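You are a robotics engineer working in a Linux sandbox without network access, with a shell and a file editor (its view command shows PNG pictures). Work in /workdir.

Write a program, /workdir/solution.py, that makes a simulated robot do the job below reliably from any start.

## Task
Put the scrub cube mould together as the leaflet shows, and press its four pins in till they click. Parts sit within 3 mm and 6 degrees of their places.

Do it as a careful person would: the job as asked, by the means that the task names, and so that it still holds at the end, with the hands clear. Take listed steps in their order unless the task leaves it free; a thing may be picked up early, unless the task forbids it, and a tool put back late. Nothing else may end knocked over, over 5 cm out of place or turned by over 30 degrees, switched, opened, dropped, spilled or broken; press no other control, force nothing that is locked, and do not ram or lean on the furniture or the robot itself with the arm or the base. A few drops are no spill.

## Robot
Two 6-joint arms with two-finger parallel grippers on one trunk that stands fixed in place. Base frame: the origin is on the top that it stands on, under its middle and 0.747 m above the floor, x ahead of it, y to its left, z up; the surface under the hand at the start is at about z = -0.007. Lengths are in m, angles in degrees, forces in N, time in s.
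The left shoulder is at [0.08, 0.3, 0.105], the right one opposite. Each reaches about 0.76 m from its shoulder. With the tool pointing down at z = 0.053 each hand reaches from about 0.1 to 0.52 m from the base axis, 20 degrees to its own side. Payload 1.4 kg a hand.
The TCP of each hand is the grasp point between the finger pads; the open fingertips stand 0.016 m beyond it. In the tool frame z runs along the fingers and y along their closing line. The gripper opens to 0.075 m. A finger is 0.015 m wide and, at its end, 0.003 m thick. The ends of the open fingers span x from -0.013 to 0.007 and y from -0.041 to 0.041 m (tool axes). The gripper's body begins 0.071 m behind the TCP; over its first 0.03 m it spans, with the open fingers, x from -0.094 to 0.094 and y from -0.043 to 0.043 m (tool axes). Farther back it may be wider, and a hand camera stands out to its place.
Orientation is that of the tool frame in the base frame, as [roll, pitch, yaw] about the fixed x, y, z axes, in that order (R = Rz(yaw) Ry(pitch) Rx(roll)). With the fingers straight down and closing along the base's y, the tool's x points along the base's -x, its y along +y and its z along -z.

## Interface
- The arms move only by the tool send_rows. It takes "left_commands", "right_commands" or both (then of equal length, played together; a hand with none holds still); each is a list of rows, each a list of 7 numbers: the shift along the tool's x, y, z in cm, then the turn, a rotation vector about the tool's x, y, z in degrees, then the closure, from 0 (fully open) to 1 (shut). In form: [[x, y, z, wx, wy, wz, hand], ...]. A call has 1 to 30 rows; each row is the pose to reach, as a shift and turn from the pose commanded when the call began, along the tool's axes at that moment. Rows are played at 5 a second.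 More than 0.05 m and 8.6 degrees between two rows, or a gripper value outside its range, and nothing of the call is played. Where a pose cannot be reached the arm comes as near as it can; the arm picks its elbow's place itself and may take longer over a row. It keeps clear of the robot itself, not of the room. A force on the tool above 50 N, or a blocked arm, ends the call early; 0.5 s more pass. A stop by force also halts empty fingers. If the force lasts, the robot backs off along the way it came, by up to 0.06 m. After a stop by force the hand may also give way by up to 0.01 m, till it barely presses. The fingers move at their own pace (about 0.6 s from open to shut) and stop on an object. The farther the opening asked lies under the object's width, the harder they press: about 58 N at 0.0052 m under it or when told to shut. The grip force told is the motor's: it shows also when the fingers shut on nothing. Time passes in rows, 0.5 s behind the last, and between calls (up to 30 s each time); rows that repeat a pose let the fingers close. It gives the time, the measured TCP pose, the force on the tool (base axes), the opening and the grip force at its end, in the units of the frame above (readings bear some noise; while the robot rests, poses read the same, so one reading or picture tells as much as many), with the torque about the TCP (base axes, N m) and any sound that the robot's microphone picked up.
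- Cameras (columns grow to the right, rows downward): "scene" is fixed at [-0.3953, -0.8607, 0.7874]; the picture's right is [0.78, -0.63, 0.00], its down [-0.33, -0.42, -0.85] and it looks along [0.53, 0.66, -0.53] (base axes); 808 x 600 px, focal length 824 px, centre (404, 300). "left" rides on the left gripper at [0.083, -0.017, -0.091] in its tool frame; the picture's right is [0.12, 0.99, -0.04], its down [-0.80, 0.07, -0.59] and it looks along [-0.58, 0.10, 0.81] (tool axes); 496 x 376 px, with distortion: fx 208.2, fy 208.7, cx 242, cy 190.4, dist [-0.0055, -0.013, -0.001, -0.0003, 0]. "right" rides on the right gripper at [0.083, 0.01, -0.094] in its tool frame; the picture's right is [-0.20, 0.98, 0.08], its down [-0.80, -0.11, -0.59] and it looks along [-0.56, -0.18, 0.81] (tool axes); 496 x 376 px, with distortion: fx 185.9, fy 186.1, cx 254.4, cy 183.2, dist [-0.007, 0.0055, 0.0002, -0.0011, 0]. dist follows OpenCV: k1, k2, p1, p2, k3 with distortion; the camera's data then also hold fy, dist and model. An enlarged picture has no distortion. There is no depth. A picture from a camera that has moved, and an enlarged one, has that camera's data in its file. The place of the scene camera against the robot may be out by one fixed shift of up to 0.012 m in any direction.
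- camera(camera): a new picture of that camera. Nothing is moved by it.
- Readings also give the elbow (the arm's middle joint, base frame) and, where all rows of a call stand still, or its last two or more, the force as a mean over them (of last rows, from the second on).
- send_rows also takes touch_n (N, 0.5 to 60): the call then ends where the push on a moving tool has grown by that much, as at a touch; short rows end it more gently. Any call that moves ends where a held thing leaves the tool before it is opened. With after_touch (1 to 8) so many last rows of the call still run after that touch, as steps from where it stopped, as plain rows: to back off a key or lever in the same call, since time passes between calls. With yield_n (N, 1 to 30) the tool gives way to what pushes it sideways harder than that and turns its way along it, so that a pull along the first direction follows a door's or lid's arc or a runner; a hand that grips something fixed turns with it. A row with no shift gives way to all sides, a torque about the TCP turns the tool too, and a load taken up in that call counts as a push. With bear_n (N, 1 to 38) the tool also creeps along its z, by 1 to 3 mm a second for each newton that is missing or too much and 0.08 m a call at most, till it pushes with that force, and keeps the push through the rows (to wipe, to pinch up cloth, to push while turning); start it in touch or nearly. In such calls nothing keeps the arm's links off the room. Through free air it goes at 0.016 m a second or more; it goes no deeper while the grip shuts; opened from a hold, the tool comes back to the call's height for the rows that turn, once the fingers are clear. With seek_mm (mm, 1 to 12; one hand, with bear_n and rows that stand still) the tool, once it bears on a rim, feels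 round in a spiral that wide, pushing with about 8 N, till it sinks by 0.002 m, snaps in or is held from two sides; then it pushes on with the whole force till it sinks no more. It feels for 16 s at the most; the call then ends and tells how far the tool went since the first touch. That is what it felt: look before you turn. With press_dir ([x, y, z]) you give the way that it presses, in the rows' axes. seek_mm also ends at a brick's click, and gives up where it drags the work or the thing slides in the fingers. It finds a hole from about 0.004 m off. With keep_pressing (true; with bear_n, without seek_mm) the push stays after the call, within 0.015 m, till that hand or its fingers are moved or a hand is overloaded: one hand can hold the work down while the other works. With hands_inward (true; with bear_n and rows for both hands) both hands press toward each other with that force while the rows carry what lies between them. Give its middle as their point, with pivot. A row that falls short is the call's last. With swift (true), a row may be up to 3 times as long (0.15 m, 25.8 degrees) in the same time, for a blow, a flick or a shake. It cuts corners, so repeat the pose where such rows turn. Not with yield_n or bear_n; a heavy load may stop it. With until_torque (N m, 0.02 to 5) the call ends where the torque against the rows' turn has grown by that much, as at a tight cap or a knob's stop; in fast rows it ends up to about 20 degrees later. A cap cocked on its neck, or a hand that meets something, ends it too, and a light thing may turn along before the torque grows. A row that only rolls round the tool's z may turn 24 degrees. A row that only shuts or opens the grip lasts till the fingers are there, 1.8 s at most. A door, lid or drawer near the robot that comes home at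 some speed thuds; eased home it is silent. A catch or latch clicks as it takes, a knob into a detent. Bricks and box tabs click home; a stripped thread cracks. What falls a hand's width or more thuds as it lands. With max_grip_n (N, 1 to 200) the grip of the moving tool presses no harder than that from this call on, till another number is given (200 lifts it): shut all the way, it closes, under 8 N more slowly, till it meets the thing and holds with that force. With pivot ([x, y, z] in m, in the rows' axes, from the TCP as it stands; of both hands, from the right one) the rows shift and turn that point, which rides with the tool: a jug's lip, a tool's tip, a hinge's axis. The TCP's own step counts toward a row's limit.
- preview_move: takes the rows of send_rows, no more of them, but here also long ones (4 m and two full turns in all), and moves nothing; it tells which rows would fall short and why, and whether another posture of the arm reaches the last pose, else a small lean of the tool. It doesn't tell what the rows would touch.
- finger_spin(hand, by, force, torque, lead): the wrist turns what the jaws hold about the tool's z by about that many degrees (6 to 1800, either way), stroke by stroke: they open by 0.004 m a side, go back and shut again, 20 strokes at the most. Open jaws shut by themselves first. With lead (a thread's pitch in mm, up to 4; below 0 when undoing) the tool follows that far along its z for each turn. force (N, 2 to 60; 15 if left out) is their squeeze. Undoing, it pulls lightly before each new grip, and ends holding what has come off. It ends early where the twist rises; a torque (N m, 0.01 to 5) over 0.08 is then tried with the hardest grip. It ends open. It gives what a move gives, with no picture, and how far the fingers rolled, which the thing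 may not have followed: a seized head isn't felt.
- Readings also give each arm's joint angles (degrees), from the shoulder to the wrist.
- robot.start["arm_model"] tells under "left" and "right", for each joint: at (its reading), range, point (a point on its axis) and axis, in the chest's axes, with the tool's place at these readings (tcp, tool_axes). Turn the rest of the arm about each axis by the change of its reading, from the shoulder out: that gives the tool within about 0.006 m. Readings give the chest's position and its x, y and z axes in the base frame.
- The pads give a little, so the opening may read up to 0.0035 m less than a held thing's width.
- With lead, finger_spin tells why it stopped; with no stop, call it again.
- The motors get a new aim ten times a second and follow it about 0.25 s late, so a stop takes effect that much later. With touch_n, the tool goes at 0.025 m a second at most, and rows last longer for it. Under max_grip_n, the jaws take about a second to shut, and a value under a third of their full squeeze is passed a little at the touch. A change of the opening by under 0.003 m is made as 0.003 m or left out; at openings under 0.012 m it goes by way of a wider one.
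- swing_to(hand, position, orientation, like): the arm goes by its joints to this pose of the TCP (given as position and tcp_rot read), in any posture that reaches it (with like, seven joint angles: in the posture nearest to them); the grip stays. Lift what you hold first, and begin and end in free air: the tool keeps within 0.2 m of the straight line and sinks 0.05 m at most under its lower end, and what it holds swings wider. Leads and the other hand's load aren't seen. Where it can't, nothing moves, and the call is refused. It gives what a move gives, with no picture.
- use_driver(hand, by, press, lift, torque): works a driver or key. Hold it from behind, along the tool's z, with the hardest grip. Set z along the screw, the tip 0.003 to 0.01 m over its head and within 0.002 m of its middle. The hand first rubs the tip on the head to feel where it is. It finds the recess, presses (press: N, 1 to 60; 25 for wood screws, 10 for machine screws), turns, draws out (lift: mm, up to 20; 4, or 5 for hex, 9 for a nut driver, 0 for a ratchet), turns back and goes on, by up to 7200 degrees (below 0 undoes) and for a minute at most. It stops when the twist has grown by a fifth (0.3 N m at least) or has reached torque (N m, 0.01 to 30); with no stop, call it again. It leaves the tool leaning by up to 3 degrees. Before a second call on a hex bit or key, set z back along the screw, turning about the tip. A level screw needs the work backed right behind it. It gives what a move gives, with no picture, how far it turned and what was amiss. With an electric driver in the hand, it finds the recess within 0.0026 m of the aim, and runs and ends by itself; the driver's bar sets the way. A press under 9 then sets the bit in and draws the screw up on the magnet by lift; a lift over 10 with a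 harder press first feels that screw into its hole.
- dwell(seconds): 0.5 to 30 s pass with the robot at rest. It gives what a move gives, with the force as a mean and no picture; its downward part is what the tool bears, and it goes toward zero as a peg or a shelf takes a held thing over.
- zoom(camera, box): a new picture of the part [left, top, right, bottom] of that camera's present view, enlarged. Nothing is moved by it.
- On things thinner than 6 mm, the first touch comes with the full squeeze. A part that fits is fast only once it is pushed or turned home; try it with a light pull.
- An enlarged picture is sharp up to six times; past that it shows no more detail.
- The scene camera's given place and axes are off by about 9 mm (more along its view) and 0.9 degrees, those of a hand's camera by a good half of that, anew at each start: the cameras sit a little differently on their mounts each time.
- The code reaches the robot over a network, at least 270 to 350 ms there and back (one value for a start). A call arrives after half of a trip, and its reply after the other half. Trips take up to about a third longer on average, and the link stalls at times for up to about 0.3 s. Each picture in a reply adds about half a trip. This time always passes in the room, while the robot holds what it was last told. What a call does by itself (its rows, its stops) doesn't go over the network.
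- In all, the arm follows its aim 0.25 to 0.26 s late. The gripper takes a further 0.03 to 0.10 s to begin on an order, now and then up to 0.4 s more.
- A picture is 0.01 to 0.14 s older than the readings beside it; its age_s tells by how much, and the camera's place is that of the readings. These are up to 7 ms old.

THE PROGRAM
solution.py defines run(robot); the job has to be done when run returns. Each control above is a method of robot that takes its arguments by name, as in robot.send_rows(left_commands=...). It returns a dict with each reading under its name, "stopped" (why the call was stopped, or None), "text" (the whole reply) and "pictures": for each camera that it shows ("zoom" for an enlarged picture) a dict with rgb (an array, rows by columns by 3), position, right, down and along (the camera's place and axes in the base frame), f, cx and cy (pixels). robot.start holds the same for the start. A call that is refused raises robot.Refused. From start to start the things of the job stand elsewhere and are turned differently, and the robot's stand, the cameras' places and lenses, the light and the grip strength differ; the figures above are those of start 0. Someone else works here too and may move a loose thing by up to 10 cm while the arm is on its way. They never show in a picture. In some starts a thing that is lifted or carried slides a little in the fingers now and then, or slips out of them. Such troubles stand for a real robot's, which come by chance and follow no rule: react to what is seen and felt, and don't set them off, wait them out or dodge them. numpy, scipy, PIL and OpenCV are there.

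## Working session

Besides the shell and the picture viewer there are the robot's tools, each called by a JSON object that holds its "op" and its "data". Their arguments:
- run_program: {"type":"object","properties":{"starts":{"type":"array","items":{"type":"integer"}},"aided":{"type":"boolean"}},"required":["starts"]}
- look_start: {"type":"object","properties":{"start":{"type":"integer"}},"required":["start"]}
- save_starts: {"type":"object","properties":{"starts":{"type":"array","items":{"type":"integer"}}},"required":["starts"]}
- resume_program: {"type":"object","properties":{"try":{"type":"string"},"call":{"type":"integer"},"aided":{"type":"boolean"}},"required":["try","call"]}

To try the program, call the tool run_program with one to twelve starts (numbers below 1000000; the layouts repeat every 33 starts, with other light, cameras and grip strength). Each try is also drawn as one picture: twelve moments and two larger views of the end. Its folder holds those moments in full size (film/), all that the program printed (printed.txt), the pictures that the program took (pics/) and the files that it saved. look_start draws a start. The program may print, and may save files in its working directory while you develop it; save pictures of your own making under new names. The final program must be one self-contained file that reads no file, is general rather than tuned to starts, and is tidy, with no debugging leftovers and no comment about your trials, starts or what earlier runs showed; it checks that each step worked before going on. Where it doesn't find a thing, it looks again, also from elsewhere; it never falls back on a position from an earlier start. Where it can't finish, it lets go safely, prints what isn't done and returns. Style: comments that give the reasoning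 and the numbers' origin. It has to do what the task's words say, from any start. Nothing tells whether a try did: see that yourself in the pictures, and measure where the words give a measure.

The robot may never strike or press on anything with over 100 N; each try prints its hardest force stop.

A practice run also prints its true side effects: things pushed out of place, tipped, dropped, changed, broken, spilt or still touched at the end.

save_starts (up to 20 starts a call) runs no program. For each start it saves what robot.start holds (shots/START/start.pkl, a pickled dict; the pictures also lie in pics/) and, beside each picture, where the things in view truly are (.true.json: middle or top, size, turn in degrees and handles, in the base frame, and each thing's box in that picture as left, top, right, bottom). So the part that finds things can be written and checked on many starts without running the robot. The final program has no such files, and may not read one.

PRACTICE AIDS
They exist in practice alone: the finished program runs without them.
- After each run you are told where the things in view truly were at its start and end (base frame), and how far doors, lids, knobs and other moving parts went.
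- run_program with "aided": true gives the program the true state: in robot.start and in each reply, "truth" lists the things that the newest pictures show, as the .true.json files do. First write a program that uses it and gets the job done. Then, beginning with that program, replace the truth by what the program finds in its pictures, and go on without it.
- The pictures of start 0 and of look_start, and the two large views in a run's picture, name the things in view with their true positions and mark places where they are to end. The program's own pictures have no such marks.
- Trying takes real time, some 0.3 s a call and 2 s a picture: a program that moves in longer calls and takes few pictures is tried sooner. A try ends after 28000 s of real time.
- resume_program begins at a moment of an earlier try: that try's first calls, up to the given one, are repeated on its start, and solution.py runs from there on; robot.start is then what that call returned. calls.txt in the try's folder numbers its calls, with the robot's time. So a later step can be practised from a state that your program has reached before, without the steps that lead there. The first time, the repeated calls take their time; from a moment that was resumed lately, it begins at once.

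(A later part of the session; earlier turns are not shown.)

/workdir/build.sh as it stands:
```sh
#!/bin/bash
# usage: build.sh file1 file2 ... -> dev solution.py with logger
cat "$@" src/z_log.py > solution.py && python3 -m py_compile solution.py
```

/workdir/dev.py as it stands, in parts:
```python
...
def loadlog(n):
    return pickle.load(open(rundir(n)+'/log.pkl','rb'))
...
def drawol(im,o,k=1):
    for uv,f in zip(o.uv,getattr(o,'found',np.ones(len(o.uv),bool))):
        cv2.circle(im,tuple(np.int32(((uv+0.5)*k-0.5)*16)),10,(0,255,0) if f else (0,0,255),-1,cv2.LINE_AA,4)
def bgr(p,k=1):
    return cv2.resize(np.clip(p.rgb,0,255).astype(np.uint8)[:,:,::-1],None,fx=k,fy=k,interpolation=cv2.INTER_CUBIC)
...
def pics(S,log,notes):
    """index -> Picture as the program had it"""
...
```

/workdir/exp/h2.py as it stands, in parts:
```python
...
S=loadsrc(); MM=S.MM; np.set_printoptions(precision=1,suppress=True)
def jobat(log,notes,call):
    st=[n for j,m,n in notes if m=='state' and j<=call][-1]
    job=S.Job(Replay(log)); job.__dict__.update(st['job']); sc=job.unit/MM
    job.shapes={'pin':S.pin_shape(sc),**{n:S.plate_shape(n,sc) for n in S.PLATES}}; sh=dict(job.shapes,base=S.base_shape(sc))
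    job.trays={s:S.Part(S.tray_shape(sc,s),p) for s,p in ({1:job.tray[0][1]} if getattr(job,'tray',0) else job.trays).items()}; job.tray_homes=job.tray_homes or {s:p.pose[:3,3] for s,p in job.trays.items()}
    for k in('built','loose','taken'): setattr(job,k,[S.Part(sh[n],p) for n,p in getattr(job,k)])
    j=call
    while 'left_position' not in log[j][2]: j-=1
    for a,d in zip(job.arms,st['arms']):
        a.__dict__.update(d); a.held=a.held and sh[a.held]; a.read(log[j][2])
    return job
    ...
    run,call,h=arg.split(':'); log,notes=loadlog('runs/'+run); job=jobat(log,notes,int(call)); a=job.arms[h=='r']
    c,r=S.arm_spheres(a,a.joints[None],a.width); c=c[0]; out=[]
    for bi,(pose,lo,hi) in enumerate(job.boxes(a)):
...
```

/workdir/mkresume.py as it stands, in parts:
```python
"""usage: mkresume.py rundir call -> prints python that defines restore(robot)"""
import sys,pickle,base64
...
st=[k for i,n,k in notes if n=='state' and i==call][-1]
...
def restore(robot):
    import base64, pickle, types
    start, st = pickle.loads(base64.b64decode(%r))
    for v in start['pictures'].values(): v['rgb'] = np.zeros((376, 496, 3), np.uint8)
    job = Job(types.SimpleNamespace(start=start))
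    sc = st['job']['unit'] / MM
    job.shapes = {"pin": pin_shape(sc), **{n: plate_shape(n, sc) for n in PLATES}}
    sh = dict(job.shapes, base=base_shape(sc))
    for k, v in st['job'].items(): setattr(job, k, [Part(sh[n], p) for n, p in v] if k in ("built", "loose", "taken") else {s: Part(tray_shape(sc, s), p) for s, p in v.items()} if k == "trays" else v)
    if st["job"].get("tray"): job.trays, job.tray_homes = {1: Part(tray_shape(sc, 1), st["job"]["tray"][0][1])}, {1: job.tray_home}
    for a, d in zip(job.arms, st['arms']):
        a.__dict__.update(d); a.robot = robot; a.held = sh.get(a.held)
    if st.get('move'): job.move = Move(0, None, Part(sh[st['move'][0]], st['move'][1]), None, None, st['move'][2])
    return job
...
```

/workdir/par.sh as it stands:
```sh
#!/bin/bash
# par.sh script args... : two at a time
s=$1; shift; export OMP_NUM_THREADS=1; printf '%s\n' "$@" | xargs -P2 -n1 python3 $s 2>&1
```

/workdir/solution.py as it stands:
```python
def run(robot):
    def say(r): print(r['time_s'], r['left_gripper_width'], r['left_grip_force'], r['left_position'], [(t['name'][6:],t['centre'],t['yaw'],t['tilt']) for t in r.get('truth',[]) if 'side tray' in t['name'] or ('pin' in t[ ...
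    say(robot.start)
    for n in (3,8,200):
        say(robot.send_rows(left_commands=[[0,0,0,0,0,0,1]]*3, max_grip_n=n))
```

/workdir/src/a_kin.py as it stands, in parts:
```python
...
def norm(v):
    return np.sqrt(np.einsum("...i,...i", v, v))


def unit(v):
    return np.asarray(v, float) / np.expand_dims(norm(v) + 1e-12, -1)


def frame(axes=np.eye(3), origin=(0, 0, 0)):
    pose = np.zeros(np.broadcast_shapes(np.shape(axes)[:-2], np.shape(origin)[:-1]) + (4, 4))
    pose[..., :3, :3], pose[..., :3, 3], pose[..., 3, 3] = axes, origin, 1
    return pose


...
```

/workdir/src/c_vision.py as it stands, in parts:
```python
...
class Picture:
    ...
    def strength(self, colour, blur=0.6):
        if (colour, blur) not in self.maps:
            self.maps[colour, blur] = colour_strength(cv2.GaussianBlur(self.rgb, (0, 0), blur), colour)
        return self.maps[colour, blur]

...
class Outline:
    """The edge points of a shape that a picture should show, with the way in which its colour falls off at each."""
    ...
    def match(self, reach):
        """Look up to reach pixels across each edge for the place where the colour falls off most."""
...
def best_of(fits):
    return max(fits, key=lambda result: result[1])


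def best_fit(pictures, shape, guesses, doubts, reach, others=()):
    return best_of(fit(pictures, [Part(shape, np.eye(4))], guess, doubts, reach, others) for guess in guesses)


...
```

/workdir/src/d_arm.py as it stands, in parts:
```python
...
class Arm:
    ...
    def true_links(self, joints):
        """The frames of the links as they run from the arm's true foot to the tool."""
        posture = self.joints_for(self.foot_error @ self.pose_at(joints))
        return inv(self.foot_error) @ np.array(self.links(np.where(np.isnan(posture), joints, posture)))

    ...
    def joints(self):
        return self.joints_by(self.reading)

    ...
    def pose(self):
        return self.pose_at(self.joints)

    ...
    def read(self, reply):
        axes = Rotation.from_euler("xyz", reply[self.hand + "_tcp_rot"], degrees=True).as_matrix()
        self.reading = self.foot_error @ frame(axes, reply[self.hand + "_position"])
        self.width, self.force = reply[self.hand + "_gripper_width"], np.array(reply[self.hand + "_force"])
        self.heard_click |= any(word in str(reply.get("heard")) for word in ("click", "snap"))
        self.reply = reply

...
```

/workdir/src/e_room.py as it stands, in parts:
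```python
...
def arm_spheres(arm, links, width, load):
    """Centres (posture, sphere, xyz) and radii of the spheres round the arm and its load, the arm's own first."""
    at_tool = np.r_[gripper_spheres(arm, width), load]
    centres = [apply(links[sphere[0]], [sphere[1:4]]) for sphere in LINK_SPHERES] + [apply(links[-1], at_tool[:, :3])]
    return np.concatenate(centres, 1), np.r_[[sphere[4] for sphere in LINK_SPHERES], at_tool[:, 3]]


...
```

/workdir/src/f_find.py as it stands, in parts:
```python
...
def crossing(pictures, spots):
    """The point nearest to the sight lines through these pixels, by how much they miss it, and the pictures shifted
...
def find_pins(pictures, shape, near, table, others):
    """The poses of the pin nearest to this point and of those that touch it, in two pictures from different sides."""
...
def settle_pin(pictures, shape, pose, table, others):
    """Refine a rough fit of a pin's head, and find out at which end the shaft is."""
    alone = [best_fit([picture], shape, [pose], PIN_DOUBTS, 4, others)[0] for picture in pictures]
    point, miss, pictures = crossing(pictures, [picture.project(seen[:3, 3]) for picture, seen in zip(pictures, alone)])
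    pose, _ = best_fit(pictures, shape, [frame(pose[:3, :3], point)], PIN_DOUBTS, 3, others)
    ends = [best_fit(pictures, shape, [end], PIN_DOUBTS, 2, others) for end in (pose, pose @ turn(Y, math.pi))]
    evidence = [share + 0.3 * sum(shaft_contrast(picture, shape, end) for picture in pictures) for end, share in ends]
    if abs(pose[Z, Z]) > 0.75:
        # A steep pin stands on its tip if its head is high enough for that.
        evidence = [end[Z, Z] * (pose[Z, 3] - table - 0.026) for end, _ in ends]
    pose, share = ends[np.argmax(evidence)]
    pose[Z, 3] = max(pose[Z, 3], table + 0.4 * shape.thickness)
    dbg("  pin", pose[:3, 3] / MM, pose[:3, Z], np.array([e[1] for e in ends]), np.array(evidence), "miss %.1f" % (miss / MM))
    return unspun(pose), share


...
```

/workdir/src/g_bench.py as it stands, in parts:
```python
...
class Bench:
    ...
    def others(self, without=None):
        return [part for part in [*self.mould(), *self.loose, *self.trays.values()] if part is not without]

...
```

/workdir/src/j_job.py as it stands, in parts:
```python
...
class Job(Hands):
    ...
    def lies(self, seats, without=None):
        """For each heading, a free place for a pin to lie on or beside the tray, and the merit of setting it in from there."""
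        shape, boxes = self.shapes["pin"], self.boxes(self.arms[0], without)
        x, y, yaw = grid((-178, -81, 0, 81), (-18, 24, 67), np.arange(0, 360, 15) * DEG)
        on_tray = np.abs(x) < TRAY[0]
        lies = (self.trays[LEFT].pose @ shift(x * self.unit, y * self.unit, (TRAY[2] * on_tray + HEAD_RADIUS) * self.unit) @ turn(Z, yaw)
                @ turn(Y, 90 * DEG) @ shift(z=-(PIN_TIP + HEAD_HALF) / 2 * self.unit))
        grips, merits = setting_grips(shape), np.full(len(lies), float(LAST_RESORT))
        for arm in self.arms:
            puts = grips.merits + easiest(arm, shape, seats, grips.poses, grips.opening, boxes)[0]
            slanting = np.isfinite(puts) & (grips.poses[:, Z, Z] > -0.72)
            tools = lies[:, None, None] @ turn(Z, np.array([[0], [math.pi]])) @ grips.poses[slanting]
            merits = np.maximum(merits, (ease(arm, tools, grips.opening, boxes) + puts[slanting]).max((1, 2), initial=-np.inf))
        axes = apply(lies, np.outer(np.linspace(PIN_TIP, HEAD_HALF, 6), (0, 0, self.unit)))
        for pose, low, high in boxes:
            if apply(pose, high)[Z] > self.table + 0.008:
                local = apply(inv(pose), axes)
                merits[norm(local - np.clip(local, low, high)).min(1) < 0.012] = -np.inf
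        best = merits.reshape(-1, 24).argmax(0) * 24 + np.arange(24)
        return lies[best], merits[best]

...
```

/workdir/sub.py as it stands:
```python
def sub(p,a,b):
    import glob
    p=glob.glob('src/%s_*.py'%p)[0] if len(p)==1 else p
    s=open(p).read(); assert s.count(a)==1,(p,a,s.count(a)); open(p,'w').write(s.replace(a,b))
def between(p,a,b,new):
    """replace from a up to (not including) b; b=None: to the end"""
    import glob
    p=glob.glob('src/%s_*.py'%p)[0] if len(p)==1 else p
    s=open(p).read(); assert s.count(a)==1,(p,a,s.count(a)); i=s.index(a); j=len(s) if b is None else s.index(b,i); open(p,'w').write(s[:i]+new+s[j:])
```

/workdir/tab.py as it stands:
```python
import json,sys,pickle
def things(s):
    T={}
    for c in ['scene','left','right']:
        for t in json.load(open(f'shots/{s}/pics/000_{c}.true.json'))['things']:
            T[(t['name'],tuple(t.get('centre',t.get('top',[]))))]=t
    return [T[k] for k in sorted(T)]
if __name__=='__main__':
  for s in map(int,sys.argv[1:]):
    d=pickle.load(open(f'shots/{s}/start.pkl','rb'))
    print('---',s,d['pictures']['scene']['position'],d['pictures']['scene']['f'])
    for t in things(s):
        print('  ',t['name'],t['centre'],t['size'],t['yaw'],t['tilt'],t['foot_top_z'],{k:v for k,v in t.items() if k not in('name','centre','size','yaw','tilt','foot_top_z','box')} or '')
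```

View /workdir/v/r1.png

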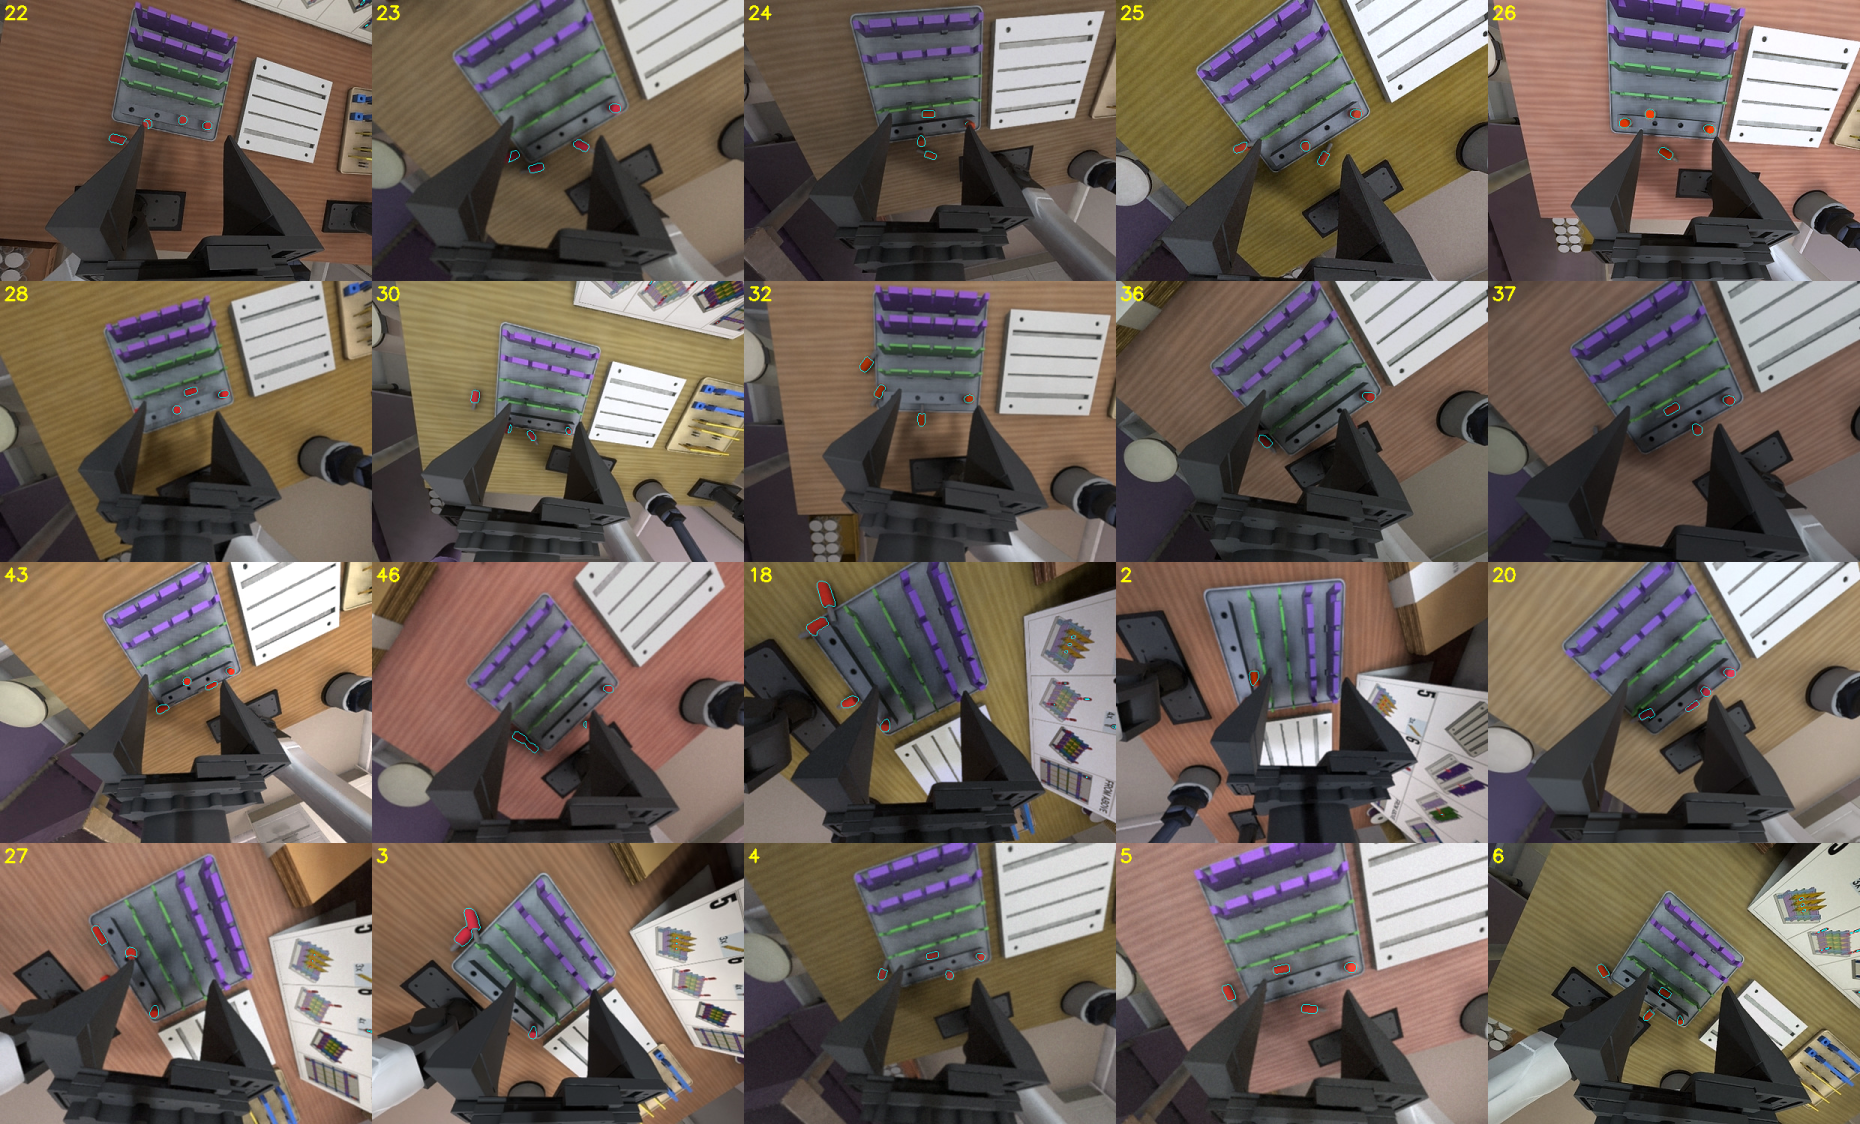

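```bash
cd /workdir && python3 - <<'E'
from sub import *
sub('exp/h2.py',"job.tray_homes=job.tray_homes or {s:p.pose[:3,3] for s,p in job.trays.items()}","job.tray_homes={s:(job.tray_homes[s] if np.ndim(job.tray_homes.get(s))==2 else p.pose.copy()) for s,p in job.trays.items()}")
sub('exp/h2.py',"S.arm_spheres(a,a.joints[None],a.width)","S.arm_spheres(a,a.true_links(a.joints[None]),a.width,np.zeros((0,4)))")
sub('mkresume.py','''    for a, d in zip(job.arms, st['arms']):''','''    job.tray_homes = {s: h if np.ndim(h) == 2 else frame(job.trays[s].pose[:3, :3], h) for s, h in job.tray_homes.items()}
    for a, d in zip(job.arms, st['arms']):''')
E
cat > exp/r4.py <<'E'
import sys,re; sys.path.insert(0,'.'); sys.path.insert(0,'exp')
from h2 import *
for run in sys.argv[1:]:
    log,notes=loadlog('runs/'+run); done=set()
    for line in open(f'runs/{run}/printed.txt'):
        m=re.match(r'\[(\d+)\]\s+pin \[(.*?)\] \[(.*?)\] \[(.*?)\] \[(.*?)\]',line)
        if not m: continue
        i=int(m[1]); pos,ax,sh,ev=(np.array(m[k].split(),float) for k in (2,3,4,5))
        key=tuple((pos/20).round())
        if key in done or i in done: continue
        done|={key,i}
        job=jobat(log,notes,i); P=pics(S,log,[n for n in notes if n[1]=='pic' and n[0]<=i][-2:]); out=[]
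        S.dbg=lambda *a: out.append(a)
        r=S.find_pins(list(P.values()),job.shapes['pin'],pos*MM,job.table,[p for p in job.others() if p.shape.name!='pin'])
        if not r: print(run,i,'NONE',pos,sh); continue
        a=min(out,key=lambda a:S.norm(a[1]-pos))
        print(run,i,'d %.1f ang %.0f'%(S.norm(a[1]-pos),np.degrees(np.arccos(np.clip(a[2]@S.unit(ax),-1,1)))),'share %.2f -> %.2f'%(sh.max(),a[3].max()),'margin %.2f -> %.2f'%(np.ptp(ev),np.ptp(a[4])),flush=True)
E
timeout 560 ./par.sh exp/r4.py 027_start24 027_start32 027_start46 027_start22 027_start23 026_start5 027_start26 024_start20 2>&1 | grep -E "start|Error"
```

```text
027_start32 606 d 0.0 ang 0 share 0.84 -> 0.84 margin 0.33 -> 0.34
027_start46 321 d 0.0 ang 0 share 0.85 -> 0.84 margin 0.02 -> 0.03
027_start22 348 d 0.0 ang 0 share 0.93 -> 0.93 margin 0.56 -> 0.57
027_start46 326 d 0.0 ang 0 share 0.92 -> 0.90 margin 0.40 -> 0.39
027_start46 331 d 0.1 ang 0 share 0.82 -> 0.82 margin 0.33 -> 0.33
027_start22 352 d 0.1 ang 0 share 0.90 -> 0.90 margin 0.02 -> 0.02
027_start46 337 d 0.0 ang 0 share 0.87 -> 0.86 margin 0.39 -> 0.38
027_start22 356 d 1.6 ang 0 share 0.91 -> 0.57 margin 0.04 -> 0.03
027_start46 434 d 0.0 ang 0 share 0.82 -> 0.84 margin 0.22 -> 0.21
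027_start22 360 d 0.3 ang 1 share 0.92 -> 0.88 margin 0.02 -> 0.03
027_start23 302 d 0.1 ang 1 share 0.78 -> 0.76 margin 0.04 -> 0.04
027_start22 530 d 0.0 ang 0 share 0.93 -> 0.92 margin 0.04 -> 0.04
027_start23 307 d 0.0 ang 0 share 0.74 -> 0.74 margin 0.34 -> 0.33
027_start22 535 d 0.0 ang 0 share 0.94 -> 0.93 margin 0.54 -> 0.54
027_start23 312 d 0.2 ang 0 share 0.87 -> 0.93 margin 0.46 -> 0.47
027_start22 661 d 0.0 ang 0 share 0.97 -> 0.96 margin 0.58 -> 0.56
027_start23 316 d 0.0 ang 0 share 0.81 -> 0.80 margin 0.48 -> 0.48
026_start5 300 d 0.0 ang 0 share 0.85 -> 0.84 margin 0.17 -> 0.18
027_start26 298 d 0.3 ang 1 share 0.89 -> 0.84 margin 0.04 -> 0.05
026_start5 305 d 0.0 ang 0 share 0.87 -> 0.87 margin 0.41 -> 0.41
027_start26 303 d 0.7 ang 0 share 0.90 -> 0.76 margin 0.06 -> 0.05
026_start5 309 d 0.9 ang 3 share 0.76 -> 0.71 margin 0.06 -> 0.05
027_start26 308 d 0.1 ang 0 share 0.84 -> 0.84 margin 0.06 -> 0.05
026_start5 313 d 0.0 ang 0 share 0.87 -> 0.86 margin 0.33 -> 0.32
027_start26 313 d 0.0 ang 0 share 0.92 -> 0.91 margin 0.49 -> 0.47
024_start20 326 d 0.1 ang 0 share 0.90 -> 0.88 margin 0.04 -> 0.04
024_start20 330 d 0.0 ang 0 share 0.91 -> 0.90 margin 0.04 -> 0.04
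024_start20 335 d 0.1 ang 0 share 0.92 -> 0.91 margin 0.40 -> 0.38
024_start20 342 d 0.0 ang 0 share 0.89 -> 0.88 margin 0.35 -> 0.34
024_start20 538 d 0.0 ang 0 share 0.89 -> 0.87 margin 0.38 -> 0.36
```

```bash
cd /workdir && cat exp/p1.py | head -30; timeout 300 python3 exp/fake.py 30 2>&1 | tail -22 | cut -c1-160
```

```text
import sys,time; sys.path.insert(0,'.')
from dev import *
from tab import things
S=loadsrc(); DEG=S.DEG
class RB:
    def __init__(s,n): s.start=pickle.load(open(f'shots/{n}/start.pkl','rb'))
def world(n,cls=None):
    T=things(n); job=(cls or S.Bench)(RB(n))
    job.n=n; g=lambda k:[t for t in T if t['name']==k]
    tr=g('mould side tray')[0]; sc=g('side wall')[0]['size'][0]/.1968
    job.unit=sc/1000; job.table=tr['foot_top_z'][0]
    b=g('mould base'); xy,yaw=(b[0]['centre'][:2],b[0]['yaw']) if b else ((.305,tr['centre'][1]-.254),-92)
    job.base=S.shift(*xy,job.table+.018*sc)@S.turn(2,yaw*DEG)
    job.shapes={"pin":S.pin_shape(sc),**{k:S.plate_shape(k,sc) for k in S.PLATES}}
    job.built=[S.Part(S.base_shape(sc),np.eye(4))]
    job.loose=[S.Part(job.shapes[k],S.shift(*t['centre'][:2],t['foot_top_z'][0])@S.turn(2,t['yaw']*DEG)) for k in S.PLATES for t in g(k)]
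    job.trays={s:S.Part(S.tray_shape(sc,s),S.shift(*t['centre'][:2],job.table)@S.turn(2,t['yaw']*DEG)) for s,k in((1,'mould side tray'),(-1,'mould end tray')) for t in g(k)}; job.tray_homes={s:p.pose[:3,3].copy() for s,p in job.trays.items()}
    return job,g
def seats(job,name):
    if name=='pin': return list(S.shift(*(S.grid((-1,1),(-1,1)).T*S.HOLE*job.unit).T,(26+8)*job.unit))
    thick=S.PLATES[name][2]>5
    if S.PLATES[name][4]: return [S.shift(0,y*job.unit,-10*job.unit) for y,w in S.GROOVES if (w>8)==thick]
    return [S.shift(x=x*job.unit)@S.turn(2,90*DEG) for x,w in S.UP_NOTCHES if (w>8)==thick]
if __name__=='__main__':
  for n in map(int,sys.argv[1:]):
    job,g=world(n); out=[]; t0=time.time()
    for name in S.PLATES:
        ss=seats(job,name); sh=job.shapes[name]; G=S.grips_for(sh)
        while ss:
            per=[]
  File "src/j_job.py", line 106, in best_move
    moves = list(self.moves(parts, seats, setting_grips(shape)).values())
                 ~~~~~~~~~~^^^^^^^^^^^^^^^^^^^^^^^^^^^^^^^^^^^^
  File "src/j_job.py", line 25, in moves
    picks = [easiest(arm, shape, [part.pose], grips.poses @ grips.offset, grips.opening,
             ~~~~~~~^^^^^^^^^^^^^^^^^^^^^^^^^^^^^^^^^^^^^^^^^^^^^^^^^^^^^^^^^^^^^^^^^^^^
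                     self.boxes(arm, part) + hulls_of(self.other_hand(arm)[:1])) for part in parts]
                     ^^^^^^^^^^^^^^^^^^^^^^^^^^^^^^^^^^^^^^^^^^^^^^^^^^^^^^^^^^^
  File "src/h_plan.py", line 116, in easiest
    eases = ease(arm, poses[:, None] @ grips, opening, boxes)
  File "src/h_plan.py", line 104, in ease
    room[good] = np.minimum(room[good], clearances(arm, arm.joints_for(raised(poses[good], height)), width, boxes).min(1))
                                        ~~~~~~~~~~^^^^^^^^^^^^^^^^^^^^^^^^^^^^^^^^^^^^^^^^^^^^^^^^^^^^^^^^^^^^^^^^
  File "src/e_room.py", line 76, in clearances
    return np.transpose(rooms + rooms_round(centres[:, 5:], radii[5:], boxes))
                                ~~~~~~~~~~~^^^^^^^^^^^^^^^^^^^^^^^^^^^^^^^^^^
  File "src/e_room.py", line 54, in rooms_round
    corners = apply(pose, grid(*zip(low, high)).T)
  File "src/a_kin.py", line 82, in apply
    moved = np.asarray(points, float) @ np.swapaxes(pose[..., :3, :3], -1, -2)
                                                    ~~~~^^^^^^^^^^^^^
IndexError: too many indices for array: array is 1-dimensional, but 2 were indexed
```

```bash
cd /workdir && sed -i 's/job.tray_homes={s:p.pose\[:3,3\].copy()/job.tray_homes={s:p.pose.copy()/' exp/p1.py && sed -n 76,224p src/c_vision.py; cat > exp/r5.py <<'E'
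import sys,re; sys.path.insert(0,'.'); sys.path.insert(0,'exp')
from h2 import *
ims=[]
for arg in sys.argv[1:]:
    run,i,*pos=arg.split(':'); i=int(i); log,notes=loadlog('runs/'+run)
    job=jobat(log,notes,i); P=list(pics(S,log,[n for n in notes if n[1]=='pic' and n[0]<=i][-2:]).values())
    near=S.crossing(P,[p.size/2 for p in P])[0]
    r=S.find_pins(P,job.shapes['pin'],near,job.table,[p for p in job.others() if p.shape.name!='pin'])
    for p in P:
        im=bgr(p).copy()
        for pose in r: drawol(im,S.Outline(p,job.shapes['pin'],pose,[]))
        ims+=[im,cv2.cvtColor(np.uint8(np.clip(p.strength('red')*1.5,0,255)),cv2.COLOR_GRAY2BGR)]
cv2.imwrite('v/r1.png',np.vstack([np.hstack([cv2.resize(m,(400,300)) for m in ims[i:i+4]]) for i in range(0,len(ims),4)]))
E
python3 exp/r5.py 027_start22:356 027_start26:303
```

```text
    a, b = (boxes[:, 0] + 0.2 * MM - eyes) / rays, (boxes[:, 1] - 0.2 * MM - eyes) / rays
    enter, leave = np.minimum(a, b).max(2), np.maximum(a, b).min(2)
    return np.any((enter < leave) & (enter < 1) & (leave > 0), 1)


class Outline:
    """The edge points of a shape that a picture should show, with the way in which its colour falls off at each."""

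    def __init__(self, picture, shape, pose, others=()):
        self.picture, self.colour = picture, shape.colour
        eye = apply(inv(pose), picture.pose[:3, 3])
        sight = eye - shape.points
        front1, front2 = (shape.n1 * sight).sum(1) > 0, (shape.n2 * sight).sum(1) > 0
        # Light comes from above: of two visible faces the one that looks more upward is the brighter.
        brighter = (shape.n1 - shape.n2) @ pose[Z, :3]
        convex = (shape.into1 * shape.n2).sum(1) < 0
        crease = (shape.n1 * shape.n2).sum(1) < 0.75 if shape.name == "pin" else np.abs(brighter) > 0.5
        use = np.where(front1 & front2, crease & (shape.colour != "grey"), (front1 | front2) & convex)
        points = apply(pose, shape.points)
        index = np.flatnonzero(use & picture.shows(picture.project(points)))
        index = index[~blocked(eye, shape.points[index], shape.boxes)]
        for other, other_pose in others:
            # Other parts are taken a little thick, as an edge right beside one can't be told from that part's own.
            boxes = other.boxes + np.array([[-MM], [MM]]) * (other.name != "base")
            index = index[~blocked(apply(inv(other_pose), picture.pose[:3, 3]), apply(inv(other_pose), points[index]), boxes)]
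        self.points, points = shape.points[index], points[index]
        self.uv = picture.project(points)
        into = np.where(np.where(front1 & front2, brighter > 0, front1)[:, None], shape.into1, shape.into2)
        along, into = (picture.project(points + MM * way[index] @ pose[:3, :3].T) - self.uv for way in (shape.along, into))
        normals = unit(along[:, ::-1] * (1, -1))
        self.normals = normals * np.where((normals * into).sum(1) > 0, -1, 1)[:, None]

    def match(self, reach):
        """Look up to reach pixels across each edge for the place where the colour falls off most."""
        self.found = np.zeros(len(self.uv), bool)
        self.target = np.zeros(len(self.uv))
        if len(self.uv) < 5:
            return self
        step = 0.5 if reach <= 6 else 1.0
        offsets = np.arange(-reach - 2 * step, reach + 2.1 * step, step)
        # A pin is glossy and its shaft grey, so once its red has been found, any change of colour marks its edges.
        glossy = self.colour == "red" and reach <= 6
        image = self.picture.strength("any", 0.9) if glossy else self.picture.strength(self.colour, 0.6 if reach <= 6 else 1.2)
        profile = sample(image, self.uv[:, None] + offsets[:, None] * self.normals[:, None])
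        fall = (profile[:, :-2] - profile[:, 2:]) / (2 * step)
        fall = norm(fall) - 1 if glossy else fall
        middle, offsets = fall[:, 1:-1], offsets[2:-2]
        peaks = np.where((middle >= fall[:, :-2]) & (middle >= fall[:, 2:]), middle, 0)
        best = (peaks * np.exp(-0.7 * (offsets / reach) ** 2)).argmax(1)
        rows = np.arange(len(best))
        a, b, c = fall[rows, best], peaks[rows, best], fall[rows, best + 2]
        shift = offsets[best] + step * np.clip(0.5 * (c - a) / np.maximum(2 * b - a - c, 1e-6), -0.5, 0.5)
        self.found = b > max(2.5, 0.12 * np.percentile(b, 85))
        self.target = (self.uv * self.normals).sum(1) + shift
        return self

    def misses(self, pose):
        """Pixels by which the matched edges are missed with the shape at this pose."""
        return ((self.picture.project(apply(pose, self.points)) * self.normals).sum(1) - self.target)[self.found]


# Pixels. Neighbouring points of an edge err alike, so each counts for less than its own scatter of 0.3 would say.
EDGE_NOISE = 1.2


def fit(pictures, members, guess, doubts, reach, others=()):
    """Lay the edges of a rigid group of shapes on those in the pictures.

    members and others are lists of (shape, pose), the members' poses in the group's frame; others only hide things.
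    doubts tells how far the guess may be out along and about its own axes (mm, degrees), reach how far from the
    guess edges are looked for (mm). Gives the group's pose and the share of its edges that were found there.
    """
    # A seventh unknown is the part of a pixel by which blur and shading make every outline too wide or too narrow.
    prior = np.diag(np.r_[doubts * np.repeat([MM, DEG], 3), 0.5] ** -2.0)
    pixels = reach * MM * max(picture.f / norm(picture.pose[:3, 3] - guess[:3, 3]) for picture in pictures)
    reaches = [*np.geomspace(max(pixels, 3), 2.5, 2 + round(2 * math.log(max(pixels, 3) / 2.5))), 2.5]
    x = np.zeros(7)
    for pixels in reaches:
        placed = [(shape, guess @ motion(x) @ offset) for shape, offset in members]
        outlines = [(Outline(picture, *placed[i], [*placed[:i], *placed[i + 1:], *others]).match(pixels), members[i][1])
                    for picture in pictures for i in range(len(members))]

        def misses(x):
            pose = guess @ motion(x)
            return np.concatenate([outline.misses(pose @ offset) for outline, offset in outlines]) + x[6]

        for _ in range(3):
            missed = misses(x)
            slopes = np.stack([(misses(x + step) - missed) / 1e-6 for step in 1e-6 * np.eye(7)])
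            weighted = slopes / (1 + (2.5 * missed / pixels) ** 2) ** 2 / EDGE_NOISE ** 2
            x -= np.linalg.solve(weighted @ slopes.T + prior, weighted @ missed + prior @ x)
    keep("fit", x=x, guess=guess, doubts=doubts, reach=reach, members=[(s.name, p) for s, p in members], others=[(s.name, p) for s, p in others], uv=[(o.picture.index, np.float32(o.uv), o.found) for o, _ in outlines])
    return guess @ motion(x), np.sum(1 / (1 + (misses(x) / 1.4) ** 4)) / max(20, sum(len(outline.uv) for outline, _ in outlines))


def best_of(fits):
    return max(fits, key=lambda result: result[1])


def best_fit(pictures, shape, guesses, doubts, reach, others=()):
    return best_of(fit(pictures, [Part(shape, np.eye(4))], guess, doubts, reach, others) for guess in guesses)


def fit_near(pictures, members, guess, doubts, reach, others=()):
    """A fit that, while poor, is begun again from places all round, for as long as that makes it better."""
    best = fit(pictures, members, guess, doubts, reach, others)
    while best[1] < 0.8:
        guesses = guess @ frame(origin=reach * MM * np.r_[np.eye(3), -np.eye(3)])
        guess, share = best_of(fit(pictures, members, near, doubts, reach, others) for near in guesses)
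        if share < best[1] + 0.02:
            break
        best = guess, share
    return best


SIGHT = 0.43  # farther off than this, a divider is under two pixels thick
TABLE = ((-0.1, -0.6), (0.46, 0.8))  # the part of the table that the arms reach, short of the leaflet


def on_table(points):
    return np.all((points[..., :2] > TABLE[0]) & (points[..., :2] < TABLE[1]), -1)


def sweep(picture, image, height, pitch, yaws, respond, least, count):
    """Search a level plane of the table for a pattern, at these yaws.

    respond gets the image laid on the plane, pitch apart and NaN where unseen, and scores each place. Gives the best
    places that score more than least and lie well apart, as (score, pose).
    """
    seen = np.where(picture.hidden > 0, np.nan, image).astype(np.float32)
    table = grid(np.arange(TABLE[0][X], TABLE[1][X], 0.02), np.arange(TABLE[0][Y], TABLE[1][Y], 0.02), [height]).T
    table = table[picture.shows(picture.project(table))]
    peaks = []
    for yaw in yaws if len(table) else ():
        corners = apply(turn(Z, -yaw), table)
        plane = turn(Z, yaw) @ frame(origin=corners.min(0) - (0.02, 0.02, 0))
        to_camera = (inv(picture.pose) @ plane)[:3, [X, Y, 3]] * (pitch, pitch, 1)
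        to_pixels = np.array([[picture.f, 0, picture.centre[0]], [0, picture.f, picture.centre[1]], [0, 0, 1]]) @ to_camera
        size = ((np.ptp(corners[:, :2], axis=0) + 0.04) / pitch).astype(int)
        scores = respond(cv2.warpPerspective(seen, to_pixels, size, flags=cv2.INTER_LINEAR | cv2.WARP_INVERSE_MAP,
                                             borderValue=math.nan))
        rows, columns = np.nonzero((scores == cv2.dilate(scores, np.ones((9, 25)))) & (scores > least))
        places = apply(plane, np.c_[columns, rows, 0 * rows] * pitch)
        peaks += zip(scores[rows, columns][on_table(places)], places[on_table(places)], itertools.repeat(yaw))
    best = []
    for score, place, yaw in sorted(peaks, key=lambda peak: -peak[0]):
        if len(best) < count and all(np.any(np.abs(apply(inv(pose), place)[:2]) > (0.11, 0.008)) for _, pose in best):
            best.append((score, shift(*place) @ turn(Z, yaw)))
    return best
  pin [239.9 224.2  34.7] [ 0. -0.  1.] [0.6 0.4] [ 0. -0.] miss 1.6
  pin [216.4 485.8  51.8] [ 0.1 -0.   1. ] [0.8 0.6] [ 0. -0.] miss 0.1
```

View /workdir/v/r1.png

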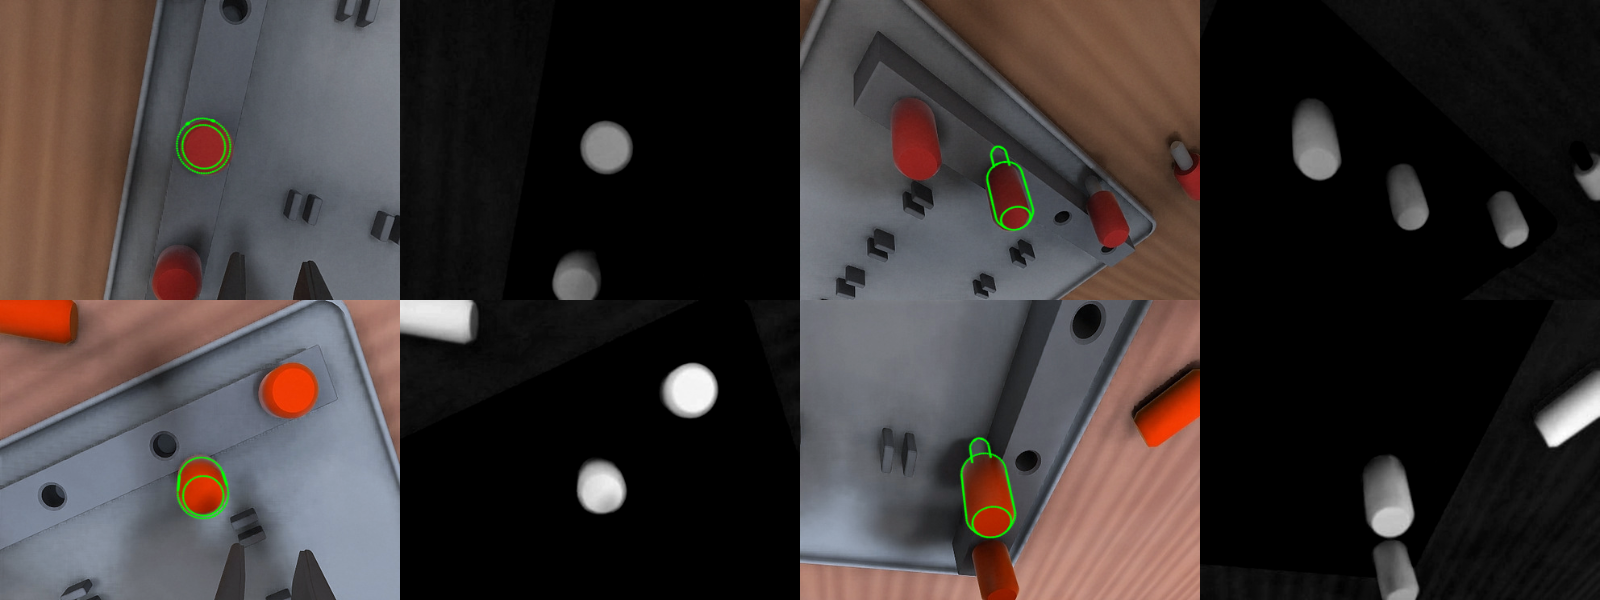

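```bash
cd /workdir && python3 - <<'E'
from sub import *
sub('f','''    alone = [best_fit([picture], shape, [pose], PIN_DOUBTS, 4, others)[0] for picture in pictures]
''','''    alone = [best_of(best_fit([picture], shape, [pose], PIN_DOUBTS, reach, others) for reach in (4, 1.5))[0] for picture in pictures]
''')
E
python3 exp/r5.py 027_start22:356 027_start26:303; timeout 400 python3 exp/fake.py 30 2>&1 | tail -22 | cut -c1-160; ./build.sh src/[a-y]_*.py
```

```text
  pin [241.2 223.6  34.3] [ 0. -0.  1.] [0.8 0.6] [ 0. -0.] miss 0.2
  pin [216.4 485.8  51.7] [ 0.1 -0.   1. ] [0.8 0.6] [ 0. -0.] miss 0.1
MOVE side wall left -0.0 [301. 483.  -5.] lean 0 w 10 [0. 0.] [  0.  -62.7  -9.9] [ 0.  0. -1.]
MOVE side wall left -0.0 [343. 487.  -5.] lean 0 w 10 [0. 0.] [ 0.  62.7 -9.9] [ 0.  0. -1.]
MOVE long divider left -0.0 [215. 474.  -5.] lean 0 w 4 [0. 0.] [  0.  -19.9  -9.9] [ 0.  0. -1.]
MOVE long divider left -0.0 [258. 479.  -5.] lean 0 w 4 [0. 0.] [ 0.  19.9 -9.9] [ 0.  0. -1.]
MOVE end wall left -1.7 [346. -53.  -5.] lean 20 w 10 [0. 0.] [82.6  0.   0. ] [-0.3  0.  -0.9]
MOVE end wall left -1.7 [394. -47.  -5.] lean 20 w 10 [0. 0.] [-82.6  -0.    0. ] [-0.3  0.  -0.9]
MOVE cross divider left -1.6 [218. -68.  -5.] lean 20 w 4 [0. 0.] [0. 0. 0.] [-0.3  0.  -0.9]
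MOVE cross divider left -1.6 [276. -59.  -5.] lean 20 w 4 [0. 0.] [39.8  0.   0. ] [-0.3  0.  -0.9]
MOVE cross divider left -1.6 [303. -58.  -5.] lean 20 w 4 [0. 0.] [-39.8   0.    0. ] [-0.3  0.  -0.9]
MOVE pin left -0.7 [175.  395.   33.8] lean 10 w 18 [0. 0.] [-82.6 -87.6  35.3] [ 0.2  0.  -1. ]
MOVE pin left -0.0 [143.8 538.6  33.7] lean 0 w 18 [0. 0.] [-82.6  87.6  35.3] [ 0.1  0.  -1. ]
MOVE pin left -5.6 [177.  625.2  -1. ] lean 90 w 18 [0. 0.] [-428.7  -69.6   -8.9] [ 0.  0. -1.]
MOVE pin left -5.3 [293.5 664.4  -1.1] lean 58 w 18 [0. 0.] [82.6 87.6 35.3] [ 0.5 -0.  -0.8]
MOVE pin left -9.3 [106.1 464.1  -1. ] lean 90 w 18 [0. 0.] [-428.7  -69.6   -8.9] [ 0.  -0.2 -1. ]
MOVE pin left -5.1 [250.4 654.9  -1.1] lean 58 w 18 [0. 0.] [ 82.6 -87.6  35.3] [ 0.5 -0.  -0.8]
30 calls 221 rows 1524
37s
```

```bash
cd /workdir && python3 - <<'E'
from sub import *
sub('j','''        best = merits.reshape(-1, 24)''','''        merits += 2 * (on_tray - 1)  # its rim keeps a pin from rolling away
        best = merits.reshape(-1, 24)''')
E
./build.sh src/[a-y]_*.py; python3 -c "import ast;ast.parse(open('solution.py').read())"
```

```text
(no output)
```

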